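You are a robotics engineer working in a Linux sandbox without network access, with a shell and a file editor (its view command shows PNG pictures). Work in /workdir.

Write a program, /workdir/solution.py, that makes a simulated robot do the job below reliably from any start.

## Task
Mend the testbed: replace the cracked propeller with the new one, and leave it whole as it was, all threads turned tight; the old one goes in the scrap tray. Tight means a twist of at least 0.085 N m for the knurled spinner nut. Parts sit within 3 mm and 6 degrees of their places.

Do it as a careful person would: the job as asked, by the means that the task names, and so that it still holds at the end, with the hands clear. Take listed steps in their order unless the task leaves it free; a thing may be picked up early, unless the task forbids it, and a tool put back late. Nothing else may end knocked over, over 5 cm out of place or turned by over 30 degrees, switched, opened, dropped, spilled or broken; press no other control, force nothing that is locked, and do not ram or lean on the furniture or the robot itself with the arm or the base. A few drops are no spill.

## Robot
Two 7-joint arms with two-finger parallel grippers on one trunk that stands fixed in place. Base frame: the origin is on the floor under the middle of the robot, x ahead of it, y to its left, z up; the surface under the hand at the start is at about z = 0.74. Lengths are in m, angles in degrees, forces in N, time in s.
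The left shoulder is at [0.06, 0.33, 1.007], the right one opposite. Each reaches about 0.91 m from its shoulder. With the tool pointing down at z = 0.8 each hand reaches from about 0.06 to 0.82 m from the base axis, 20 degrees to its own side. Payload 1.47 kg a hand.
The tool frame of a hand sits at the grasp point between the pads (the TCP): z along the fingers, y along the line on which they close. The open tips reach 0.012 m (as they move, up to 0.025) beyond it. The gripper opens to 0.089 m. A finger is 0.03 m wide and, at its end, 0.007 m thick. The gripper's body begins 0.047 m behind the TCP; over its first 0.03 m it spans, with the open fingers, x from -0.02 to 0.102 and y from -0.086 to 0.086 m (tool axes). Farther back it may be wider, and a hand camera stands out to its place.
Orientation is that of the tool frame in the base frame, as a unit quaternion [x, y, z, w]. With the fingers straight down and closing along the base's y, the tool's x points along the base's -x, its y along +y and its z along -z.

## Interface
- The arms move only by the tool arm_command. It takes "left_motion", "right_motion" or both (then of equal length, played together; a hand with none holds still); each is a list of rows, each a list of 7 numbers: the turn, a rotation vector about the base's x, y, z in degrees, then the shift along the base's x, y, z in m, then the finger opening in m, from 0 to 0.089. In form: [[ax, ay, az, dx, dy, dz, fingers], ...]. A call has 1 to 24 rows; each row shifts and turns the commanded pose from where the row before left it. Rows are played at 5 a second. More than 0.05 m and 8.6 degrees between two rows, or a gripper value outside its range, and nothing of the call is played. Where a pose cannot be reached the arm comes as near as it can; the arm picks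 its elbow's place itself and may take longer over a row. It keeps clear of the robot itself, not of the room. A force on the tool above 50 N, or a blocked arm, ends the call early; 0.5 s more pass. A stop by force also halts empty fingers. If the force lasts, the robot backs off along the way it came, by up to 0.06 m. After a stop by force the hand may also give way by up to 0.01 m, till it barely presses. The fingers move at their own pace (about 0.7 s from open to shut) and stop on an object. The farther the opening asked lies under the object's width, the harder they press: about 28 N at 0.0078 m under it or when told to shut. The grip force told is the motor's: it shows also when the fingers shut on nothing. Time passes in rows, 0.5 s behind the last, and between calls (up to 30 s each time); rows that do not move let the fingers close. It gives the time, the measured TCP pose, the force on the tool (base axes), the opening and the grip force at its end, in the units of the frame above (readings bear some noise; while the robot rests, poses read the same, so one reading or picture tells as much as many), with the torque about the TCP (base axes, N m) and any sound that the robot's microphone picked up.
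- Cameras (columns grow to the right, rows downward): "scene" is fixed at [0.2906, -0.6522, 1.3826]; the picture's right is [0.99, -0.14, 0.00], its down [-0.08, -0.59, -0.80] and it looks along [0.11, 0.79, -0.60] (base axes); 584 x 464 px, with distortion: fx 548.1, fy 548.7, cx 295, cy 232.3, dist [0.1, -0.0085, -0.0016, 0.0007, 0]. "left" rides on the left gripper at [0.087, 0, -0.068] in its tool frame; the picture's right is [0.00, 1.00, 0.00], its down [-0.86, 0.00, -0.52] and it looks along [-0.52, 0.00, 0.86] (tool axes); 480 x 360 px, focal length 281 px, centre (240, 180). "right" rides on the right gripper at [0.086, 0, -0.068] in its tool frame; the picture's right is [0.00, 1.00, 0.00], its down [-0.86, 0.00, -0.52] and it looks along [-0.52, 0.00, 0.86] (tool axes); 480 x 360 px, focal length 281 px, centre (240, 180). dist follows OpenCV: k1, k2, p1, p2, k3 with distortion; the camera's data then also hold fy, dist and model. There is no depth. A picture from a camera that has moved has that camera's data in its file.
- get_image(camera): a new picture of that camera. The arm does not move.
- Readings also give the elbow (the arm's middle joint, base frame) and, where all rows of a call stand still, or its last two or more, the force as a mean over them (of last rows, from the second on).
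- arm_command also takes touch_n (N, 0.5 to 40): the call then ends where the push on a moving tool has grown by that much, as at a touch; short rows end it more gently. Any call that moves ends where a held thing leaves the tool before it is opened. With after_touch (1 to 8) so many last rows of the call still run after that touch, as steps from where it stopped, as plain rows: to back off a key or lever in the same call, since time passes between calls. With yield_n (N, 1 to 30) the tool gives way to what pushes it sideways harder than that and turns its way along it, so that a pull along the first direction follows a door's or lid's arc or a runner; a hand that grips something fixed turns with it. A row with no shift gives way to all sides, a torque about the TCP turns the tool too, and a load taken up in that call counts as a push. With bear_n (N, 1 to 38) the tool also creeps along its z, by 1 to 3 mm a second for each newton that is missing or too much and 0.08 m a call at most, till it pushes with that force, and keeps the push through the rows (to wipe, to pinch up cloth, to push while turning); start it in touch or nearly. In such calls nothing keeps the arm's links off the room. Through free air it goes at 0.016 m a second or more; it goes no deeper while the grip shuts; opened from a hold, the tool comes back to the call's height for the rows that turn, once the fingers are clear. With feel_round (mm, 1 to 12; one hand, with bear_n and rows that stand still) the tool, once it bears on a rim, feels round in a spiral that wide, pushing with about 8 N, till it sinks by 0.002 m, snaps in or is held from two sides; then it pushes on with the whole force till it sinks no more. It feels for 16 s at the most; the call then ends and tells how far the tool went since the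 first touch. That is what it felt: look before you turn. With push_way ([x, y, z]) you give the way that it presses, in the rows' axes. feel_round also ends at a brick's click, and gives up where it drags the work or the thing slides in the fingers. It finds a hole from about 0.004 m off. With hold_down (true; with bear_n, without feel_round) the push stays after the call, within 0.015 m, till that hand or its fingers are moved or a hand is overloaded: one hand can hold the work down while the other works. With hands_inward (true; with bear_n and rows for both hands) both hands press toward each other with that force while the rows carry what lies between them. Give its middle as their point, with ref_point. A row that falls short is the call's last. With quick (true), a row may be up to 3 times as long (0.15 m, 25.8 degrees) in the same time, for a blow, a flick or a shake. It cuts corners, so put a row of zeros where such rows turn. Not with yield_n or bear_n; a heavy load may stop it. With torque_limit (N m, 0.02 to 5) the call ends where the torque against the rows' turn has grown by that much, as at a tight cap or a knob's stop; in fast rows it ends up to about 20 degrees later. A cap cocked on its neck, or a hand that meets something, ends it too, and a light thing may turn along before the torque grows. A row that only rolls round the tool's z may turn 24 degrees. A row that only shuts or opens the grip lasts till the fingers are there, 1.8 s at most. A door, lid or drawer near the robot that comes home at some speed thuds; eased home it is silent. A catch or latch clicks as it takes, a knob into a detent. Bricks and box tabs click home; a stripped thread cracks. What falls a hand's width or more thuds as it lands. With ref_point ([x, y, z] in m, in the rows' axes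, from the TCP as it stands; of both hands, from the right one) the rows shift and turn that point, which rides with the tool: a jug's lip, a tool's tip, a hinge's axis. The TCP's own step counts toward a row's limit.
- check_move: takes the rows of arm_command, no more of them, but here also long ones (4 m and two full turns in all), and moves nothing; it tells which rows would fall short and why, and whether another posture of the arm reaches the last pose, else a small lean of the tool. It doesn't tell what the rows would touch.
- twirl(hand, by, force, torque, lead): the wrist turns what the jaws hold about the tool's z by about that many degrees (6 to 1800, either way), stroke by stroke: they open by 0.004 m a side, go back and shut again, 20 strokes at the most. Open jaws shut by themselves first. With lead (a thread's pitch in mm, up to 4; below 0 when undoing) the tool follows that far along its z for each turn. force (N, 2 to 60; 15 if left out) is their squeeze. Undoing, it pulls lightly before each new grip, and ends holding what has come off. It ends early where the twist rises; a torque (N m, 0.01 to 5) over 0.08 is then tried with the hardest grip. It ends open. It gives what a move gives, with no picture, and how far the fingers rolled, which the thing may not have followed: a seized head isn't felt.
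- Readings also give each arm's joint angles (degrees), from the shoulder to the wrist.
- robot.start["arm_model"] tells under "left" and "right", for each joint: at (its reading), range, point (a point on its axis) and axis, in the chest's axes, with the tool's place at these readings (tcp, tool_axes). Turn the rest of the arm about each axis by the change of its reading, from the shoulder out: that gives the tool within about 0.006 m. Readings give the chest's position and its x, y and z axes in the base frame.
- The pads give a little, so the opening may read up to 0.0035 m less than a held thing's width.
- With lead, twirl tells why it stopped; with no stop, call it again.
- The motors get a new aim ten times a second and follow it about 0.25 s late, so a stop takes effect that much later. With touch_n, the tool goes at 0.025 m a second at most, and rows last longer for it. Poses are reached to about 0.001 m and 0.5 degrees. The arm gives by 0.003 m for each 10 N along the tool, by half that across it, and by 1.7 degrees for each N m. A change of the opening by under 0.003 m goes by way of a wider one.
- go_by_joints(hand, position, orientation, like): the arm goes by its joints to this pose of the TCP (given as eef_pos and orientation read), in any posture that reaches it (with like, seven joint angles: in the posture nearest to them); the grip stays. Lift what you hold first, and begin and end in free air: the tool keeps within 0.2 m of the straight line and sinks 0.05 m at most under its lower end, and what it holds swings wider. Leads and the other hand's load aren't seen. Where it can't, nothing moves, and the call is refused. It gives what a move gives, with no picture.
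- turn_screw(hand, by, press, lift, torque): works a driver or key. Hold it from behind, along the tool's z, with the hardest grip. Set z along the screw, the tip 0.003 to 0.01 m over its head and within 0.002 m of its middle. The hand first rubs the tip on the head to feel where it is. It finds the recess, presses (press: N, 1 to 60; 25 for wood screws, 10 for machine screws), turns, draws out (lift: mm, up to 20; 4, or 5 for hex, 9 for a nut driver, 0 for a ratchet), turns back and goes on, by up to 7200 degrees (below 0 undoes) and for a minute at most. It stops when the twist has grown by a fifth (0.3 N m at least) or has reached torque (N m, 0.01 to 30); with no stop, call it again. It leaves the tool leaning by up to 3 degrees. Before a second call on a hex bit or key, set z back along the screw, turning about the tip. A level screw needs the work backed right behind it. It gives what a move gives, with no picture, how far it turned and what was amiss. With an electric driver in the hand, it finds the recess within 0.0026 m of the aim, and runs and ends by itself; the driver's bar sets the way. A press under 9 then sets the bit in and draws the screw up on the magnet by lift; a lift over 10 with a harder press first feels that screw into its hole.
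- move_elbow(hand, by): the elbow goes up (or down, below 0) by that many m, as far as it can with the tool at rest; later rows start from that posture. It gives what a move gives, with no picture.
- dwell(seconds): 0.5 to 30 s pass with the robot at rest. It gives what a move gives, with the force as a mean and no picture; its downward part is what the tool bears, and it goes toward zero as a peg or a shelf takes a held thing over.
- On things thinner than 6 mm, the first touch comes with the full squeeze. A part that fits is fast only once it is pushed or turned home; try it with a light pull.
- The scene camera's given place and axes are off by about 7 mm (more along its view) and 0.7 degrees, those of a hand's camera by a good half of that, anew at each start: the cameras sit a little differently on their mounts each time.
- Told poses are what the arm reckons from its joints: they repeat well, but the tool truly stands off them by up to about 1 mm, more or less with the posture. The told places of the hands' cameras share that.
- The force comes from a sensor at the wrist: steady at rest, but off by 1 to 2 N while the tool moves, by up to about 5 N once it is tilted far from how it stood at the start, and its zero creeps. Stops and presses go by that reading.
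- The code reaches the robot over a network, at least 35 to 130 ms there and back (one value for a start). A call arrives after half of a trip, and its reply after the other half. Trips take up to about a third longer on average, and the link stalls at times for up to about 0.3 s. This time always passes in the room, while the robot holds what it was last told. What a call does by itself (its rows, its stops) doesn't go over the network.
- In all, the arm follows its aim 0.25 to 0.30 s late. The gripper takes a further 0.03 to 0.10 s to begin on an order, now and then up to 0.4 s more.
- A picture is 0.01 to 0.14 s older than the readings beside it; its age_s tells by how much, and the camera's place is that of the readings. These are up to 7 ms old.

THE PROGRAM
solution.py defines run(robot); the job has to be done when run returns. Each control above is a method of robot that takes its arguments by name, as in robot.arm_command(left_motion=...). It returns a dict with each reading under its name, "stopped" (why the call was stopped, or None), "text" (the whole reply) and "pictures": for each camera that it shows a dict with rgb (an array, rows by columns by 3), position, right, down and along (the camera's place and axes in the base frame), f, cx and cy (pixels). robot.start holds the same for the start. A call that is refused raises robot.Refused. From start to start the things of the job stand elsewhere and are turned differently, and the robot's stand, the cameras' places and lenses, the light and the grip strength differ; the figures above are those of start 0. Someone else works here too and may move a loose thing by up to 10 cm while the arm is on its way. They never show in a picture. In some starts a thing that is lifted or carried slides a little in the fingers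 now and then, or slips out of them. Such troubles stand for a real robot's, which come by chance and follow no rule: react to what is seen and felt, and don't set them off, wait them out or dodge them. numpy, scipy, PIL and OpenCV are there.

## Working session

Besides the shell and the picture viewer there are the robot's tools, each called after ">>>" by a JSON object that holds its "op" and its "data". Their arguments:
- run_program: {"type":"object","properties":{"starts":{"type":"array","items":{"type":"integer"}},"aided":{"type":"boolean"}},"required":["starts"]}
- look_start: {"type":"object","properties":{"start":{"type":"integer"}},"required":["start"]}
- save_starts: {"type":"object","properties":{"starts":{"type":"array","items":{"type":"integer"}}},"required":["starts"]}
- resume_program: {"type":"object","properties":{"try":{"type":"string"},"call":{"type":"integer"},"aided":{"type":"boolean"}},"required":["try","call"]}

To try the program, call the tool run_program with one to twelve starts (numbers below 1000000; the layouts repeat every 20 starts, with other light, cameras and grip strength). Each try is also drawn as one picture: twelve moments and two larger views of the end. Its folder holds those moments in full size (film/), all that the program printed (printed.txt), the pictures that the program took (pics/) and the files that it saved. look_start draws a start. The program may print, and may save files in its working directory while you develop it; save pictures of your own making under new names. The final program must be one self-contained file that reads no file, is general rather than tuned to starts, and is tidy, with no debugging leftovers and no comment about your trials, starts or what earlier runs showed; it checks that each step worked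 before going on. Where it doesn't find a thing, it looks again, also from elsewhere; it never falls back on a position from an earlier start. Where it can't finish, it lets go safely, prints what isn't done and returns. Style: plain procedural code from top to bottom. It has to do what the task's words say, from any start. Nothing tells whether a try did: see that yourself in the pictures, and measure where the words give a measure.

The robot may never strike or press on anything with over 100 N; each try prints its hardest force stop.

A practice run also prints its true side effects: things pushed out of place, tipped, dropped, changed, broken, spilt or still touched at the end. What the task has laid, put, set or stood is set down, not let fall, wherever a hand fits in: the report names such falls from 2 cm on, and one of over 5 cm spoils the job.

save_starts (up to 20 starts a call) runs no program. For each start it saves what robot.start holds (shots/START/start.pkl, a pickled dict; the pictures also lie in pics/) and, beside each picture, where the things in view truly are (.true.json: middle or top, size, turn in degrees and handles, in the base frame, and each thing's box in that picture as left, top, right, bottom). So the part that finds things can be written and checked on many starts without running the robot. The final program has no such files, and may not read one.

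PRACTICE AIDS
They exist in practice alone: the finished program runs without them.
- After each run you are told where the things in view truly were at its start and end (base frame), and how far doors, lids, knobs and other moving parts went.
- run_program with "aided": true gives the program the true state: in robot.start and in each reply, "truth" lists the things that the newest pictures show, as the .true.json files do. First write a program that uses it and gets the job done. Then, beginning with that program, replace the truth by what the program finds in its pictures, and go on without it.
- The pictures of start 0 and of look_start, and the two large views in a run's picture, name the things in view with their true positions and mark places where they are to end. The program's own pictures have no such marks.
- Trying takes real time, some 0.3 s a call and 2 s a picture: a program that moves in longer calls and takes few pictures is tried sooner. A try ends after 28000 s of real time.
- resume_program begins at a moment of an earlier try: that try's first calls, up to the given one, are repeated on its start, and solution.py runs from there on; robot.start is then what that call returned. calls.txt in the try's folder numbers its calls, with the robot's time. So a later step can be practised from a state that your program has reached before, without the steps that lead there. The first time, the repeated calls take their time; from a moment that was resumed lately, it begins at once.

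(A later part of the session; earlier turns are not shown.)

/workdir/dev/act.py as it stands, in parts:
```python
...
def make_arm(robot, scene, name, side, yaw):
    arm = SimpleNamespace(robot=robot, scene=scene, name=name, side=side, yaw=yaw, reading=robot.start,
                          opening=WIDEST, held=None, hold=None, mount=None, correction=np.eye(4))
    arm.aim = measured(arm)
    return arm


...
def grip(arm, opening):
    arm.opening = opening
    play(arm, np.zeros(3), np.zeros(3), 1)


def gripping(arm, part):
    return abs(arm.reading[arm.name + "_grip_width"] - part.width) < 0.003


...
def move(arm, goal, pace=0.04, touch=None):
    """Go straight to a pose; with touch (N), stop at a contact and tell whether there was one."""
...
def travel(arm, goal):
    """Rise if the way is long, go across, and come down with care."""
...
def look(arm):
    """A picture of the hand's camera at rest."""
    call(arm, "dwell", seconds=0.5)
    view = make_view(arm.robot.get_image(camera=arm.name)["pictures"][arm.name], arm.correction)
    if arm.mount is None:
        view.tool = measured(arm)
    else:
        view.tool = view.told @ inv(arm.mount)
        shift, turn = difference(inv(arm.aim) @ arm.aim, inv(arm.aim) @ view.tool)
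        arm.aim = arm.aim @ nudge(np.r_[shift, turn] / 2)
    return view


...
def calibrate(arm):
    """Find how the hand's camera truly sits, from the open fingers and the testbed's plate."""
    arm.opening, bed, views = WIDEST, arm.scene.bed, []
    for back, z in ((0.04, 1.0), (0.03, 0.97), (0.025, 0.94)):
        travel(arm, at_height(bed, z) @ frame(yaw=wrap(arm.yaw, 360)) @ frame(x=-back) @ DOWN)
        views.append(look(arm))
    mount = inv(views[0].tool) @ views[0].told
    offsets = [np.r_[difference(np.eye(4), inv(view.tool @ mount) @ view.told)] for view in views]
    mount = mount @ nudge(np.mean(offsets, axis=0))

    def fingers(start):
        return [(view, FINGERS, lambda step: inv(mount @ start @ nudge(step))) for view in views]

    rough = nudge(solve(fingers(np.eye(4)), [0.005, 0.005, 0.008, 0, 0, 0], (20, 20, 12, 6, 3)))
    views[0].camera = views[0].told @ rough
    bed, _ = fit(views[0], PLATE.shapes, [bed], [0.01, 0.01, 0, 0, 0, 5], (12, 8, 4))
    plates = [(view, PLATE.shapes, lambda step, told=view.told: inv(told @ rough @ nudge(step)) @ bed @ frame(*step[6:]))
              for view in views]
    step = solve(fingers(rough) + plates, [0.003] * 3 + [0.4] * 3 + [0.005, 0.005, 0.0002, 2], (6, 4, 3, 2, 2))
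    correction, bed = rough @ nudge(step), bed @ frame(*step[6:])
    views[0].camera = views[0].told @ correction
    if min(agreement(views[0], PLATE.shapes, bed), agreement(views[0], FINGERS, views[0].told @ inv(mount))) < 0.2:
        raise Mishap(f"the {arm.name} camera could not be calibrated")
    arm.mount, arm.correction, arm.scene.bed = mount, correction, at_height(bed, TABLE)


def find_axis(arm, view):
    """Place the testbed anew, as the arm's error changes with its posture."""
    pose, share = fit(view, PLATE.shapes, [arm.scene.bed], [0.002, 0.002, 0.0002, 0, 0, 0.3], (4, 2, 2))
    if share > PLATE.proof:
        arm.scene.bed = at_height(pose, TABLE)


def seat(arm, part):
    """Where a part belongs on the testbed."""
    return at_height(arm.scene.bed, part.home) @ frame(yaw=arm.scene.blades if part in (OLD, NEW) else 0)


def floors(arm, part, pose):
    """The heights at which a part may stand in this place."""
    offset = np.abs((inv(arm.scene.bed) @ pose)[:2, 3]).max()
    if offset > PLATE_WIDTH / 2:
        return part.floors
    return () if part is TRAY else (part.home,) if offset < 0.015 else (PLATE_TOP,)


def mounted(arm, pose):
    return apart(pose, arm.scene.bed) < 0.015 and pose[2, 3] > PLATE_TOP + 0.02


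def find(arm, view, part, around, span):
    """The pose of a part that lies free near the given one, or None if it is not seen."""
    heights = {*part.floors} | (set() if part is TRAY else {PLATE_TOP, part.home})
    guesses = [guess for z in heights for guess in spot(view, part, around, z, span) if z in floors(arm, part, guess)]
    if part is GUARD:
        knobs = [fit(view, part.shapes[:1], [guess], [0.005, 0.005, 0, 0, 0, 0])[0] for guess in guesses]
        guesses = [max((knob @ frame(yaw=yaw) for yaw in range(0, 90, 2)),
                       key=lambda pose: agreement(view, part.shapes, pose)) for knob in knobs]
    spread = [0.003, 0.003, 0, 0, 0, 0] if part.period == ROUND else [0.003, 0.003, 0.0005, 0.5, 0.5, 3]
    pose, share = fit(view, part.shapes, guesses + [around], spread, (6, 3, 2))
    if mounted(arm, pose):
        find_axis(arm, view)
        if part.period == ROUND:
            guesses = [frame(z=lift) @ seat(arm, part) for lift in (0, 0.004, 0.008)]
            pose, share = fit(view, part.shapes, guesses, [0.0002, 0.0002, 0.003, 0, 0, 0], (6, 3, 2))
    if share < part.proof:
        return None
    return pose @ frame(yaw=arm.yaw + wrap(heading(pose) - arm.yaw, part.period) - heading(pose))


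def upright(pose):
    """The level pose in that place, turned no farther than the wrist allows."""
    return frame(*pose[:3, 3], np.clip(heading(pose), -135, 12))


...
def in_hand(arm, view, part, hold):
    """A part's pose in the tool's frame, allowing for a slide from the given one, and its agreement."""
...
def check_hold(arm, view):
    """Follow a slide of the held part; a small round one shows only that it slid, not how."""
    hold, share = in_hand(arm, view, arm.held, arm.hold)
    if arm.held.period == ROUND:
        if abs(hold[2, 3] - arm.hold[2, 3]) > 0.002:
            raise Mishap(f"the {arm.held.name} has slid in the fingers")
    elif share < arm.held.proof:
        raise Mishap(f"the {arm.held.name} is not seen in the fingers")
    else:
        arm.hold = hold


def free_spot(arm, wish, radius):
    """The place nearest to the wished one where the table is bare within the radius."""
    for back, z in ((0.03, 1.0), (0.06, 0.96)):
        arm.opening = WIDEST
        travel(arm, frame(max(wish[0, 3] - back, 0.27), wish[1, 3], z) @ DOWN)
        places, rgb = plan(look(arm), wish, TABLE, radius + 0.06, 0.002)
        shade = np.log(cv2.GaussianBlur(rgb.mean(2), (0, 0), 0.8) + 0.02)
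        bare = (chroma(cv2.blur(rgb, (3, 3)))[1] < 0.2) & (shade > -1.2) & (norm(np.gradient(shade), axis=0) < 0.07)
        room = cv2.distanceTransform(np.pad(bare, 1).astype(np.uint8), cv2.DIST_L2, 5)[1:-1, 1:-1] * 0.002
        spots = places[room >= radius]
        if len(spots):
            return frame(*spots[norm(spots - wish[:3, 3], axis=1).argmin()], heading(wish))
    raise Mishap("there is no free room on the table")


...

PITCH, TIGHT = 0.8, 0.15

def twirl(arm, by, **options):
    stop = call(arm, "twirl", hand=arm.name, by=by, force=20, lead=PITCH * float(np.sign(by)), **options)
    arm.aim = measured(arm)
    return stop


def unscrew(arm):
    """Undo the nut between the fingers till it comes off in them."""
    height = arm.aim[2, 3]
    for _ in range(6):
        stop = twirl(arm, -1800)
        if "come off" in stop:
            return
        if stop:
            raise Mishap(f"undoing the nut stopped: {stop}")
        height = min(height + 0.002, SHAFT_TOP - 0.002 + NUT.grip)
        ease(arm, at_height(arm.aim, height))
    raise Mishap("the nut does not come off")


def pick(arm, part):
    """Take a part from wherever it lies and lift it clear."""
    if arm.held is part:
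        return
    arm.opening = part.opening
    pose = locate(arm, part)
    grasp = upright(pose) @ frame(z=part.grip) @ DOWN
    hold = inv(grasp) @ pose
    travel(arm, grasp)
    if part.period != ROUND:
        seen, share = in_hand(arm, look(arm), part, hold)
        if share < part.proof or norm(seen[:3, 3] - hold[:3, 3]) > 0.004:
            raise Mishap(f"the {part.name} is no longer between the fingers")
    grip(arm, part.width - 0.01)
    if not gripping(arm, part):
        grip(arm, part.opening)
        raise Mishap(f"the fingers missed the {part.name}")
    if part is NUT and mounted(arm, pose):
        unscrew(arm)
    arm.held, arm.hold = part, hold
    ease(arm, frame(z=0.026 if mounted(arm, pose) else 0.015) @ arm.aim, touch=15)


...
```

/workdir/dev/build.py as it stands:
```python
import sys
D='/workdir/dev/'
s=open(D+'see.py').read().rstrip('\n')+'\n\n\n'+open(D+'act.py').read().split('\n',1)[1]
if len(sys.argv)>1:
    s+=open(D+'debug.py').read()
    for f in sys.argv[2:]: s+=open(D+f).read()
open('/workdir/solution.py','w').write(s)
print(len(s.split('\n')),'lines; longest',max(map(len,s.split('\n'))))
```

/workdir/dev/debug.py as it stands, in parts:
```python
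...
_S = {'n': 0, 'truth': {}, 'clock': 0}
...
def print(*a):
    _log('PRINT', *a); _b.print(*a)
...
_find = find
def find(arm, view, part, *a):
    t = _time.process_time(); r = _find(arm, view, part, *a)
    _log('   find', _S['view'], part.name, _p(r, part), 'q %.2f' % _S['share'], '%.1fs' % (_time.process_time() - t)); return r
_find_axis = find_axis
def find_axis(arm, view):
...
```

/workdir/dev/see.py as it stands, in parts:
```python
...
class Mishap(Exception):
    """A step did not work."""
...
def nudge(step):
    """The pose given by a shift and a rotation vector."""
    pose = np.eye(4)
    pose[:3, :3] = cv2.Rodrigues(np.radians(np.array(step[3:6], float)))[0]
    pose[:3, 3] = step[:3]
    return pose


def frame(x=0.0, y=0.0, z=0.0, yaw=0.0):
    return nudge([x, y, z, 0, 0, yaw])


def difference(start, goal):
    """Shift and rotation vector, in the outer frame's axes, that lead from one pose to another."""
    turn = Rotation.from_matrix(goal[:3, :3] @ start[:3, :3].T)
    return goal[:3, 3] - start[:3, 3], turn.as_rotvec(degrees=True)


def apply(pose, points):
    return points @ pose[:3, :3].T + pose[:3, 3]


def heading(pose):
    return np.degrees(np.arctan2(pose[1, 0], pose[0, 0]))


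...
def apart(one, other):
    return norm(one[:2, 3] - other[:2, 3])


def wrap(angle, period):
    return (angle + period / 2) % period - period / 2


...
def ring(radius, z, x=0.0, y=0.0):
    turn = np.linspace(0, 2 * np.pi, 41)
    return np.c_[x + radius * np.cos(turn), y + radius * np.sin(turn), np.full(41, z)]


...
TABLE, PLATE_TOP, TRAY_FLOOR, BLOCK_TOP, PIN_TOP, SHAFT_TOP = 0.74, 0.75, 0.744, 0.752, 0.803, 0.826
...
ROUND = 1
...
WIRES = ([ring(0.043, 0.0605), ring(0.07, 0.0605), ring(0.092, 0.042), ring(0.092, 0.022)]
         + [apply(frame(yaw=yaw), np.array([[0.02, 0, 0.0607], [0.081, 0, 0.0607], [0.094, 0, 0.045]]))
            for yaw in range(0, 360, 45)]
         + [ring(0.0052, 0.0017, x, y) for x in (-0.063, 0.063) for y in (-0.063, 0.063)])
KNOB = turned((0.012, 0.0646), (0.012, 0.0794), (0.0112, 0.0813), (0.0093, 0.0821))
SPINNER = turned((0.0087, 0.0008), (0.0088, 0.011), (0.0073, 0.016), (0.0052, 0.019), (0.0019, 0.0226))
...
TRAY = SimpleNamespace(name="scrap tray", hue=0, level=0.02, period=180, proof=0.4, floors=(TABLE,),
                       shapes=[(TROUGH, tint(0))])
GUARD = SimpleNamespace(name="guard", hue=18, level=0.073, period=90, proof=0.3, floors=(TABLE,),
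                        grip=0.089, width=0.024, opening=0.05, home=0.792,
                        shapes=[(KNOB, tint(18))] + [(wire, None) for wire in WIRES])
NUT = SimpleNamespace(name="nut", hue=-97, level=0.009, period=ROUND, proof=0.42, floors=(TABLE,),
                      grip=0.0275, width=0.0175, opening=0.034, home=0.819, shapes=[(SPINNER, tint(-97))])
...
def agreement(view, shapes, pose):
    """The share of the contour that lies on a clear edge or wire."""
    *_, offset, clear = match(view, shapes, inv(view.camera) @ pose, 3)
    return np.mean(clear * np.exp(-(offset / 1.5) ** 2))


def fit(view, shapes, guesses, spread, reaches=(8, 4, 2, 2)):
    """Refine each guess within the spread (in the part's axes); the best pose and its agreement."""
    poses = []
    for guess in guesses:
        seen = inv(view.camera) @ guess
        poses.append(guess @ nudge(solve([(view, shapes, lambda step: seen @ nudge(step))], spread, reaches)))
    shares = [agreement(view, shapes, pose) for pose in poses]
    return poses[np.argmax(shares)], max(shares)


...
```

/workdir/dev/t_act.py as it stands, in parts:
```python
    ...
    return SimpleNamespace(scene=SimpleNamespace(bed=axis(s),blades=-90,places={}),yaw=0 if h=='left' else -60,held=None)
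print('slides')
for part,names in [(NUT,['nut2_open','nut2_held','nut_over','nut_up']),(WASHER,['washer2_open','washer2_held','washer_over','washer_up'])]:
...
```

View /tmp/m1.png

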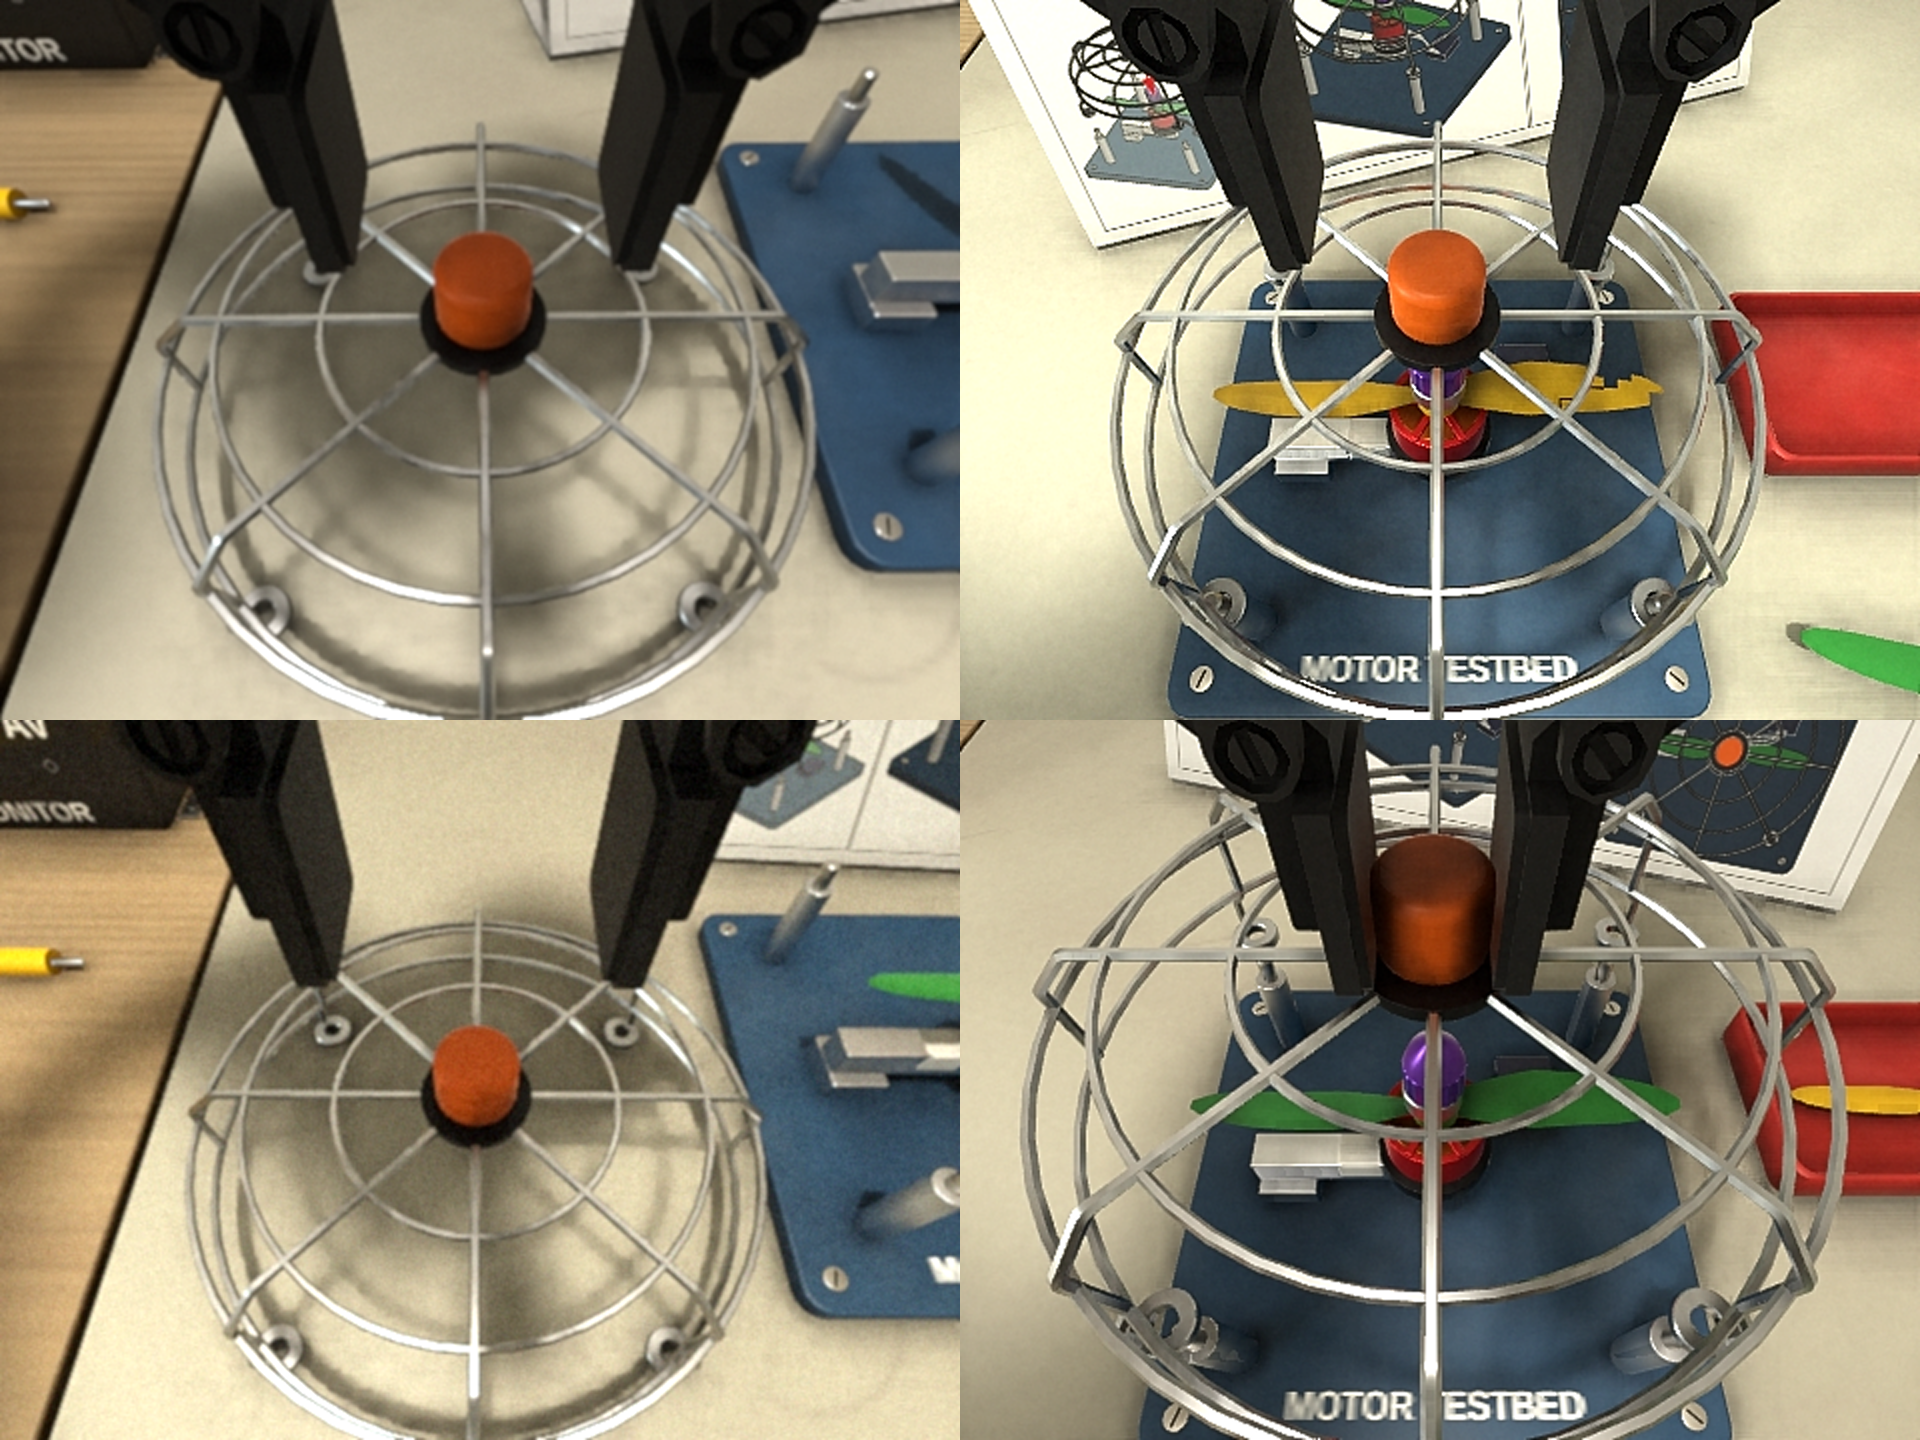

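```bash
cd /workdir/dev; python3 - <<'E'
s=open('see.py').read()
s=s.replace('''def difference(start, goal):
    """Shift and rotation vector, in the outer frame's axes, that lead from one pose to another."""
    turn = Rotation.from_matrix(goal[:3, :3] @ start[:3, :3].T)
    return goal[:3, 3] - start[:3, 3], turn.as_rotvec(degrees=True)
''','''def difference(start, goal):
    """Shift and rotation vector, in the outer frame's axes, that lead from one pose to another."""
    turn = Rotation.from_matrix(goal[:3, :3] @ start[:3, :3].T)
    return goal[:3, 3] - start[:3, 3], turn.as_rotvec(degrees=True)


def mean_pose(poses):
    return poses[0] @ nudge(np.mean([np.r_[difference(np.eye(4), inv(poses[0]) @ pose)] for pose in poses], 0))
''')
s=s.replace('''            for yaw in range(0, 360, 45)]
         + [ring(0.0052, 0.0017, x, y) for x in (-0.063, 0.063) for y in (-0.063, 0.063)])
''','''            for yaw in range(0, 360, 45)])
EYELETS = [(ring(0.0052, 0.0017, x, y), None) for x in (-0.063, 0.063) for y in (-0.063, 0.063)]
''')
s=s.replace("[(wire, None) for wire in WIRES])","[(wire, None) for wire in WIRES] + EYELETS)")
open('see.py','w').write(s)

s=open('act.py').read()
def rep(a,b,n=1):
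    global s
    assert s.count(a)==n,(a,s.count(a)); s=s.replace(a,b)
rep('''        shift, turn = difference(inv(arm.aim) @ arm.aim, inv(arm.aim) @ view.tool)
        arm.aim = arm.aim @ nudge(np.r_[shift, turn] / 2)
''','''        arm.aim = mean_pose([arm.aim, view.tool])
''')
rep('''    mount = inv(views[0].tool) @ views[0].told
    offsets = [np.r_[difference(np.eye(4), inv(view.tool @ mount) @ view.told)] for view in views]
    mount = mount @ nudge(np.mean(offsets, axis=0))
''','''    mount = mean_pose([inv(view.tool) @ view.told for view in views])
''')
a=s.index('def find(arm'); b=s.index('def upright')
s=s[:a]+'''def refine(arm, view, part, guess):
    """The pose near a guess that suits the picture best, and its agreement."""
    if part.period == ROUND and mounted(arm, guess):
        heights = [frame(z=lift) @ seat(arm, part) for lift in (0, 0.004, 0.008, 0.012)]
        return fit(view, part.shapes, heights, [0.0002, 0.0002, 0.003, 0, 0, 0])
    if part.period == ROUND:
        return fit(view, part.shapes, [guess], [0.003, 0.003, 0, 0, 0, 0])
    if part is GUARD:
        knob, _ = fit(view, part.shapes[:1], [guess], [0.005, 0.005, 0, 0, 0, 0])
        guess = max((knob @ frame(yaw=yaw) for yaw in range(45)), key=lambda pose: agreement(view, part.shapes, pose))
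    pose, share = fit(view, part.shapes, [guess], [0.003, 0.003, 0.0005, 0.5, 0.5, 3])
    if part is GUARD:
        pose = max((pose, pose @ frame(yaw=45)), key=lambda pose: agreement(view, EYELETS, pose))
    return pose, share


def find(arm, view, part, around, span):
    """The pose of a part that lies free near the given one, or None if it is not seen."""
    if apart(view.tool, arm.scene.bed) < 0.03:
        find_axis(arm, view)
    pose, share = refine(arm, view, part, around)
    if part.period != ROUND or share < part.proof:
        heights = part.floors + (() if part is TRAY else (PLATE_TOP, part.home))
        others = [refine(arm, view, part, guess) for z in set(heights)
                  for guess in spot(view, part, around, z, span) if z in floors(arm, part, guess)]
        pose, share = max([(pose, share)] + others, key=lambda found: found[1])
    if share < part.proof:
        return None
    return pose @ frame(yaw=arm.yaw + wrap(heading(pose) - arm.yaw, part.period) - heading(pose))


'''+s[b:]
rep("held=None, hold=None, mount","held=None, hold=None, mark=None, mount")
rep("abs(hold[2, 3] - arm.hold[2, 3]) > 0.002","abs(hold[2, 3] - arm.mark[2, 3]) > 0.002")
rep("for back, z in ((0.03, 1.0), (0.06, 0.96)):","for back, z in ((0.06, 1.0), (0.09, 0.96)):")
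rep('''    height = arm.aim[2, 3]
    for _ in range(6):
        stop = twirl(arm, -1800)
        if "come off" in stop:
            return
''','''    height, arm.opening = arm.aim[2, 3], NUT.opening
    for _ in range(6):
        stop = twirl(arm, -1800)
        if "come off" in stop:
            arm.opening = NUT.width - SQUEEZE
            return
''')
rep("PITCH, TIGHT = 0.8, 0.15","SQUEEZE, PITCH, TIGHT = 0.01, 0.8, 0.15")
a=s.index("    travel(arm, grasp)\n"); b=s.index("    if not gripping(arm, part):\n        grip(arm, part.opening)")
s=s[:a]+'''    travel(arm, frame(z=0.02) @ grasp)
    if move(arm, grasp, pace=0.003, touch=4):
        move(arm, frame(z=0.002) @ arm.aim)
    arm.mark, share = in_hand(arm, look(arm), part, hold)
    if (arm.aim[2, 3] > grasp[2, 3] + 0.007 or norm(arm.mark[:3, 3] - hold[:3, 3]) > 0.004
            or (part.period != ROUND and share < part.proof)):
        raise Mishap(f"the {part.name} is not between the fingers")
    grip(arm, part.width - SQUEEZE)
'''+s[b:]
open('act.py','w').write(s)
s=open('see.py').read()
s=s.replace("reaches=(8, 4, 2, 2)","reaches=(6, 3, 2)")
open('see.py','w').write(s)
s=open('debug.py').read()
s=s.replace("""    t = _time.process_time(); r = _find(arm, view, part, *a)
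""","""    t = _time.process_time(); r = _find(arm, view, part, *a)
    _S['share'] = 0 if r is None else agreement(view, part.shapes, r)
""")
open('debug.py','w').write(s)
s=open('t_act.py').read()
a=s.index("print('slides')"); b=s.index("cases=")
open('t_act2.py','w').write(s[:a]+s[b:])
E
python3 t_act2.py | head -16; python3 build.py debug
```

```text
 guard   guard_above -0.1  0.0  1.0 -0.1 0.1 |-0.3 -0.3  0.3 -0.1 0.4 |-0.1 -0.1  0.5  0.0 0.3 |-0.1  0.2  0.4 -0.1 0.3 | 0.1 -0.3  0.0  0.0 0.3 |-0.8  0.4  0.1 -0.0 0.2 1.9
 guard    guard_near  0.0  0.2  0.1 -0.1 0.4 |-0.2 -0.3  0.2 -0.0 0.2 |-0.4  0.1 -0.1 -0.0 0.3 |-0.4  0.3 -0.2  0.0 0.5 |-0.2 -0.1  0.1 -0.1 0.3 |-0.7 -0.2  0.3 -0.1 0.2 2.2
 guard      guard_on  0.1 -0.3  0.0 -0.2 0.5 |-0.7 -0.3  0.3 -0.2 0.3 | 0.5 -0.1  0.3  0.0 0.2 |-0.1  0.6  0.2  0.0 0.3 |-0.3 -0.4 -0.1 -0.1 0.3 | 0.5 -0.5  0.9  0.1 0.5 2.0
 guard  guard2_above  0.2  0.3  0.1 -0.1 0.4 | 0.5  0.9  0.5  0.0 0.2 | 0.4 -0.2  0.9  0.2 0.4 |-0.3 -0.4  0.5  0.1 0.0 | 0.6  0.1  0.4 -0.1 0.2 | 0.1 -0.8  1.2  0.2 0.4 1.6
 guard   guard2_near  0.0  0.2 -0.0 -0.2 0.3 | 0.5  0.5  0.0 -0.1 0.1 | 0.5 -0.3  0.5 -0.2 0.0 |-0.6 -0.2 -0.3  0.1 0.4 | 0.3  0.4  0.3 -0.1 0.2 |-0.4 -0.9  0.9  0.1 0.2 1.6
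   nut     nut_above -0.0  0.0  0.5 -0.0 0.0 |-0.2 -0.0 -0.5 -0.0 0.0 |-0.1  0.1  0.9 -0.1 0.0 | 0.1  0.8 -0.9 -0.0 0.0 |-0.6 -0.3 -0.8 -0.1 0.0 |-0.8 -0.1 -0.2 -0.1 0.0 0.0
   nut      nut_near  0.1  0.5  1.0  0.0 0.0 | 0.1 -0.4  0.7  0.0 0.0 |-0.3  0.1  0.3 -0.0 0.0 |-0.4  0.8  0.4 -0.0 0.0 | 0.0 -0.2  0.3  0.0 0.0 |-1.1 -0.0  0.1 -0.0 0.0 0.0
   nut        nut_on -0.2  0.5  0.8  0.0 0.0 |-0.0 -0.6  0.9 -0.0 0.0 |-0.2  0.3  0.4 -0.0 0.0 |-0.1  0.2  0.6  0.0 0.0 |-0.3 -0.0  0.9 -0.0 0.0 |-0.3 -0.4  0.6 -0.0 0.0 0.0
   nut    nut2_above  0.9 -0.1  0.0  0.0 0.0 | 0.2  0.2  0.0  0.0 0.0 | 0.5  0.3  0.0  0.0 0.0 |-0.1  0.1  0.0  0.0 0.0 | 0.3  0.2  0.0  0.0 0.0 | 0.8 -0.1  0.0  0.0 0.0 0.0
   nut     nut2_near  0.7  0.3  0.0  0.0 0.0 | 0.3 -0.2  0.0  0.0 0.0 | 0.2  0.5  0.0  0.0 0.0 | 1.0  0.1  0.0  0.0 0.0 | 0.3 -0.1  0.0  0.0 0.0 | 0.5 -0.6  0.0  0.0 0.0 0.0
washer washer2_above  1.0  0.0  0.0  0.0 0.0 | 0.1  0.3  0.0  0.0 0.0 | 0.5 -0.0  0.0  0.0 0.0 |-1.2  0.0  0.0  0.0 0.0 | 0.3  0.1  0.0  0.0 0.0 |-0.1 -0.1  0.0  0.0 0.0 0.0
washer  washer2_near  0.6  0.3  0.0  0.0 0.0 |-0.3  0.5  0.0  0.0 0.0 | 0.3  0.0  0.0  0.0 0.0 |-0.3  0.3  0.0  0.0 0.0 | 0.7  0.2  0.0  0.0 0.0 |-0.5 -0.6  0.0  0.0 0.0 0.0
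washer  washer_above -0.2 -0.0  0.8 -0.0 0.0 | 0.1 -0.1 -0.1 -0.0 0.0 |-0.0 -0.1  0.5  0.0 0.0 | 0.5 -0.4 -0.6 -0.0 0.0 |-0.3  0.0  0.2  0.0 0.0 | 0.0 -0.2 -0.9 -0.0 0.0 0.0
washer   washer_near -0.1  0.3  0.7  0.0 0.0 |-0.2 -0.2 -0.0 -0.0 0.0 | 0.0  0.0  0.6  0.0 0.0 |-0.4  0.2 -0.6 -0.0 0.0 |-0.1  0.0  0.2  0.0 0.0 |-0.3 -0.5 -0.3 -0.0 0.0 0.1
washer     washer_on -0.4 -0.0  0.8  0.0 0.0 |-0.6 -0.6 -0.1 -0.0 0.0 | 0.6 -0.1 -0.5  0.0 0.0 |-0.3 -1.0  0.2 -0.0 0.0 |-0.3  0.5  0.6  0.0 0.0 |-0.2 -0.7 -0.5 -0.0 0.0 0.0
cracke     old_above -0.4 -0.2  0.1 -0.0 0.5 |-0.2 -0.0 -0.0  0.0 0.4 | 0.1  0.6  0.3 -0.0 0.4 | 0.1 -0.1  0.6 -0.0 0.5 |-0.2 -0.5  0.2 -0.0 0.4 |-0.7 -0.1  0.1 -0.1 0.2 0.4
872 lines; longest 202
```

>>> {"op": "run_program", "data": {"starts": [0,2,4,17], "aided": true}}

```text
start 0: the program ran to its end; ended at 535 s after 263 calls; force stops 0; side effects: none; picture: runs/019_start0/film.png
truly, at the start (base frame, m): new propeller middle [0.355, -0.116, 0.756], turned -57.0 degrees; thick washer middle [0.463, 0.1, 0.815], turned -90.0 degrees; wire guard middle [0.463, 0.1, 0.833], turned -90.0 degrees; knurled spinner nut middle [0.463, 0.1, 0.83], turned -90.0 degrees; cracked propeller middle [0.463, 0.1, 0.806], turned -90.0 degrees; scrap top [0.498, -0.13, 0.744], turned -90.0 degrees; propeller block middle [0.355, -0.116, 0.748], turned -57.0 degrees; scrap tray middle [0.498, -0.13, 0.751], turned -90.0 degrees; motor carton middle [0.388, -0.34, 0.75], turned -84.0 degrees
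truly, at the end (base frame, m): new propeller middle [0.463, 0.101, 0.806], turned -89.0 degrees; thick washer middle [0.441, 0.057, 0.754], turned -93.0 degrees; cracked propeller middle [0.498, -0.129, 0.748], turned -90.0 degrees; scrap top [0.498, -0.13, 0.744], turned -90.0 degrees; motor carton middle [0.388, -0.34, 0.75], turned -84.0 degrees; teal mailer left inner wall middle [0.399, -0.449, 0.741], turned to -0.0 degrees (shut 90.0, open 0.0); teal mailer left wall top middle [0.399, -0.482, 0.741], turned to -0.0 degrees (shut 90.0, open 0.0); teal mailer left front ear middle [0.321, -0.529, 0.741], turned to -0.0 degrees (shut 90.0, open 0.0); teal mailer left outer wall middle [0.399, -0.516, 0.741], turned to -0.0 degrees (shut 90.0, open 0.0); teal mailer left back ear middle [0.477, -0.529, 0.741], turned to 0.0 degrees (shut 90.0, open 0.0); propeller block middle [0.355, -0.116, 0.748], turned -57.0 degrees; teal mailer front wall middle [0.32, -0.63, 0.741], turned to 0.0 degrees (shut 90.0, open 0.0); teal mailer middle [0.399, -0.63, 0.741], turned -90.0 degrees; teal mailer left lid wing middle [0.556, -0.536, 0.741], turned to 0.0 degrees (shut 90.0, open 0.0); scrap tray middle [0.498, -0.13, 0.751], turned -90.0 degrees; teal mailer back wall middle [0.478, -0.63, 0.741], turned to -0.0 degrees (shut 90.0, open 0.0)
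truly, parts that move: teal mailer left inner wall turns from 90 (shut) to 0 (open) degrees: -0 at the start, -0 to -0 on the way, -0 at the end; teal mailer left wall top turns from 90 (shut) to 0 (open) degrees: -0 at the start, -0 to -0 on the way, -0 at the end; teal mailer left outer wall turns from 90 (shut) to 0 (open) degrees: -0 at the start, -0 to -0 on the way, -0 at the end; teal mailer left back ear turns from 90 (shut) to 0 (open) degrees: 0 at the start, 0 to 0 on the way, 0 at the end; teal mailer left lid wing turns from 90 (shut) to 0 (open) degrees: 0 at the start, 0 to 0 on the way, 0 at the end; teal mailer left front ear turns from 90 (shut) to 0 (open) degrees: -0 at the start, -0 to -0 on the way, -0 at the end; teal mailer front wall turns from 90 (shut) to 0 (open) degrees: 0 at the start, 0 to 0 on the way, 0 at the end; teal mailer back wall turns from 90 (shut) to 0 (open) degrees: -0 at the start, -0 to -0 on the way, -0 at the end
Mishap: the washer is not between the fingers
Mishap: the washer is not between the fingers
Mishap: the washer is not between the fingers
Mishap: the washer is not between the fingers
Mishap: the washer is not between the fingers
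Stopped: the step failed again and again. Not done: fit the new propeller, the washer and the nut; fit the guard.

start 2: the program ran to its end; ended at 724 s after 285 calls; force stops 0; side effects: none; picture: runs/019_start2/film.png
truly, at the start (base frame, m): new propeller middle [0.396, -0.163, 0.756], turned -106.0 degrees; thick washer middle [0.463, 0.05, 0.815], turned -90.0 degrees; wire guard middle [0.463, 0.05, 0.833], turned -90.0 degrees; knurled spinner nut middle [0.463, 0.05, 0.83], turned -90.0 degrees; cracked propeller middle [0.463, 0.05, 0.806], turned -90.0 degrees; scrap top [0.498, -0.18, 0.744], turned -90.0 degrees; propeller block middle [0.396, -0.163, 0.748], turned -106.0 degrees; scrap tray middle [0.498, -0.18, 0.751], turned -90.0 degrees; motor carton middle [0.388, -0.39, 0.75], turned -84.0 degrees
truly, at the end (base frame, m): new propeller middle [0.463, 0.05, 0.806], turned -90.0 degrees; thick washer middle [0.463, 0.05, 0.815], turned -90.0 degrees; wire guard middle [0.463, 0.05, 0.833], turned -90.0 degrees; knurled spinner nut middle [0.463, 0.05, 0.83], turned 112.0 degrees; cracked propeller middle [0.498, -0.179, 0.748], turned -90.0 degrees; scrap top [0.498, -0.18, 0.744], turned -90.0 degrees; motor carton middle [0.388, -0.39, 0.75], turned -84.0 degrees; teal mailer left inner wall middle [0.399, -0.499, 0.741], turned to -0.0 degrees (shut 90.0, open 0.0); teal mailer left wall top middle [0.399, -0.532, 0.741], turned to -0.0 degrees (shut 90.0, open 0.0); teal mailer left outer wall middle [0.399, -0.566, 0.741], turned to -0.0 degrees (shut 90.0, open 0.0); teal mailer left front ear middle [0.321, -0.579, 0.741], turned to -0.0 degrees (shut 90.0, open 0.0); propeller block middle [0.395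, -0.163, 0.748], turned -105.0 degrees; scrap tray middle [0.498, -0.18, 0.751], turned -90.0 degrees; teal mailer left back ear middle [0.476, -0.579, 0.741], turned to 0.0 degrees (shut 90.0, open 0.0); teal mailer front wall middle [0.319, -0.68, 0.741], turned to 0.0 degrees (shut 90.0, open 0.0); teal mailer left lid wing middle [0.556, -0.586, 0.741], turned to 0.0 degrees (shut 90.0, open 0.0)
truly, parts that move: teal mailer left inner wall turns from 90 (shut) to 0 (open) degrees: -0 at the start, -0 to -0 on the way, -0 at the end; teal mailer left wall top turns from 90 (shut) to 0 (open) degrees: -0 at the start, -0 to -0 on the way, -0 at the end; teal mailer left outer wall turns from 90 (shut) to 0 (open) degrees: -0 at the start, -0 to -0 on the way, -0 at the end; teal mailer left back ear turns from 90 (shut) to 0 (open) degrees: 0 at the start, 0 to 0 on the way, 0 at the end; teal mailer left lid wing turns from 90 (shut) to 0 (open) degrees: 0 at the start, 0 to 0 on the way, 0 at the end; teal mailer left front ear turns from 90 (shut) to 0 (open) degrees: -0 at the start, -0 to -0 on the way, -0 at the end; teal mailer front wall turns from 90 (shut) to 0 (open) degrees: 0 at the start, 0 to 0 on the way, 0 at the end
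The testbed is mended.

start 4: the program ran to its end; ended at 545 s after 260 calls; force stops 0; side effects: none; picture: runs/019_start4/film.png
truly, at the start (base frame, m): new propeller middle [0.28, -0.133, 0.756], turned -87.0 degrees; thick washer middle [0.413, 0.05, 0.815], turned -90.0 degrees; wire guard middle [0.413, 0.05, 0.833], turned -90.0 degrees; knurled spinner nut middle [0.413, 0.05, 0.83], turned -90.0 degrees; cracked propeller middle [0.413, 0.05, 0.806], turned -90.0 degrees; scrap top [0.446, -0.097, 0.744], turned 4.0 degrees; propeller block middle [0.28, -0.133, 0.748], turned -87.0 degrees; scrap tray middle [0.446, -0.097, 0.751], turned 4.0 degrees; motor carton middle [0.338, -0.39, 0.75], turned -84.0 degrees
truly, at the end (base frame, m): new propeller middle [0.28, -0.133, 0.756], turned -87.0 degrees; thick washer middle [0.413, 0.05, 0.815], turned -90.0 degrees; wire guard middle [0.374, 0.255, 0.781], turned -90.0 degrees; knurled spinner nut middle [0.263, 0.017, 0.749], turned -5.0 degrees; cracked propeller middle [0.413, 0.05, 0.806], turned -90.0 degrees; scrap top [0.446, -0.097, 0.744], turned 4.0 degrees; motor carton middle [0.338, -0.39, 0.75], turned -84.0 degrees; teal mailer left inner wall middle [0.349, -0.499, 0.741], turned to -0.0 degrees (shut 90.0, open 0.0); teal mailer left wall top middle [0.349, -0.532, 0.741], turned to -0.0 degrees (shut 90.0, open 0.0); teal mailer left outer wall middle [0.349, -0.566, 0.741], turned to -0.0 degrees (shut 90.0, open 0.0); teal mailer left front ear middle [0.271, -0.579, 0.741], turned to -0.0 degrees (shut 90.0, open 0.0); teal mailer left back ear middle [0.426, -0.579, 0.741], turned to 0.0 degrees (shut 90.0, open 0.0); propeller block middle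 [0.28, -0.133, 0.748], turned -87.0 degrees; teal mailer left lid wing middle [0.506, -0.586, 0.741], turned to 0.0 degrees (shut 90.0, open 0.0); scrap tray middle [0.446, -0.097, 0.751], turned 4.0 degrees; teal mailer middle [0.349, -0.68, 0.741], turned -90.0 degrees
truly, parts that move: teal mailer left inner wall turns from 90 (shut) to 0 (open) degrees: -0 at the start, -0 to -0 on the way, -0 at the end; teal mailer left wall top turns from 90 (shut) to 0 (open) degrees: -0 at the start, -0 to -0 on the way, -0 at the end; teal mailer left lid wing turns from 90 (shut) to 0 (open) degrees: 0 at the start, 0 to 0 on the way, 0 at the end; teal mailer left outer wall turns from 90 (shut) to 0 (open) degrees: -0 at the start, -0 to -0 on the way, -0 at the end; teal mailer left front ear turns from 90 (shut) to 0 (open) degrees: -0 at the start, -0 to -0 on the way, -0 at the end; teal mailer left back ear turns from 90 (shut) to 0 (open) degrees: 0 at the start, 0 to 0 on the way, 0 at the end
Mishap: the nut has slipped out
Mishap: the nut could not be made out
Mishap: the nut could not be made out
Mishap: the nut could not be made out
Mishap: the nut could not be made out
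Stopped: the step failed again and again. Not done: take off guard, nut and washer; lay the cracked propeller in the tray; fit the new propeller, the washer and the nut; fit the guard.

start 17: the program ran to its end; ended at 330 s after 124 calls; force stops 0; side effects: none; picture: runs/019_start17/film.png
truly, at the start (base frame, m): new propeller middle [0.346, 0.055, 0.756], turned -103.0 degrees; thick washer middle [0.513, 0.15, 0.815], turned -90.0 degrees; wire guard middle [0.513, 0.15, 0.833], turned -90.0 degrees; knurled spinner nut middle [0.513, 0.15, 0.83], turned -90.0 degrees; cracked propeller middle [0.513, 0.15, 0.806], turned -90.0 degrees; scrap top [0.548, -0.08, 0.744], turned -90.0 degrees; propeller block middle [0.346, 0.055, 0.748], turned -103.0 degrees; scrap tray middle [0.548, -0.08, 0.751], turned -90.0 degrees; motor carton middle [0.438, -0.29, 0.75], turned -84.0 degrees
truly, at the end (base frame, m): new propeller middle [0.346, 0.055, 0.756], turned -103.0 degrees; thick washer middle [0.461, 0.151, 0.754], turned -90.0 degrees; wire guard middle [0.474, 0.356, 0.781], turned -90.0 degrees; knurled spinner nut middle [0.373, 0.189, 0.751], turned 67.0 degrees; cracked propeller middle [0.513, 0.15, 0.806], turned -90.0 degrees; propeller block middle [0.346, 0.055, 0.748], turned -103.0 degrees; scrap tray middle [0.548, -0.08, 0.751], turned -90.0 degrees; yellow plug middle [0.575, 0.57, 0.746], turned -180.0 degrees; testbed leaflet middle [0.802, 0.016, 0.873], turned -84.0 degrees
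truly, parts that move: teal mailer left front ear turns from 90 (shut) to 0 (open) degrees: -0 at the start, -0 to -0 on the way, -0 at the end; teal mailer left inner wall turns from 90 (shut) to 0 (open) degrees: -0 at the start, -0 to -0 on the way, -0 at the end; teal mailer left wall top turns from 90 (shut) to 0 (open) degrees: -0 at the start, -0 to -0 on the way, -0 at the end; teal mailer left outer wall turns from 90 (shut) to 0 (open) degrees: -0 at the start, -0 to -0 on the way, -0 at the end; teal mailer left back ear turns from 90 (shut) to 0 (open) degrees: 0 at the start, 0 to 0 on the way, 0 at the end; teal mailer back wall turns from 90 (shut) to 0 (open) degrees: -0 at the start, -0 to -0 on the way, -0 at the end; teal mailer left lid wing turns from 90 (shut) to 0 (open) degrees: 0 at the start, 0 to 0 on the way, 0 at the end
Mishap: the right hand did not get there: out of reach
Mishap: the right hand did not get there: out of reach
Mishap: the right hand did not get there: out of reach
Mishap: the right hand did not get there: out of reach
Mishap: the right hand did not get there: out of reach
Stopped: the step failed again and again. Not done: lay the cracked propeller in the tray; fit the new propeller, the washer and the nut; fit the guard.
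The right hand is not clear: the right hand did not get there: out of reach
```

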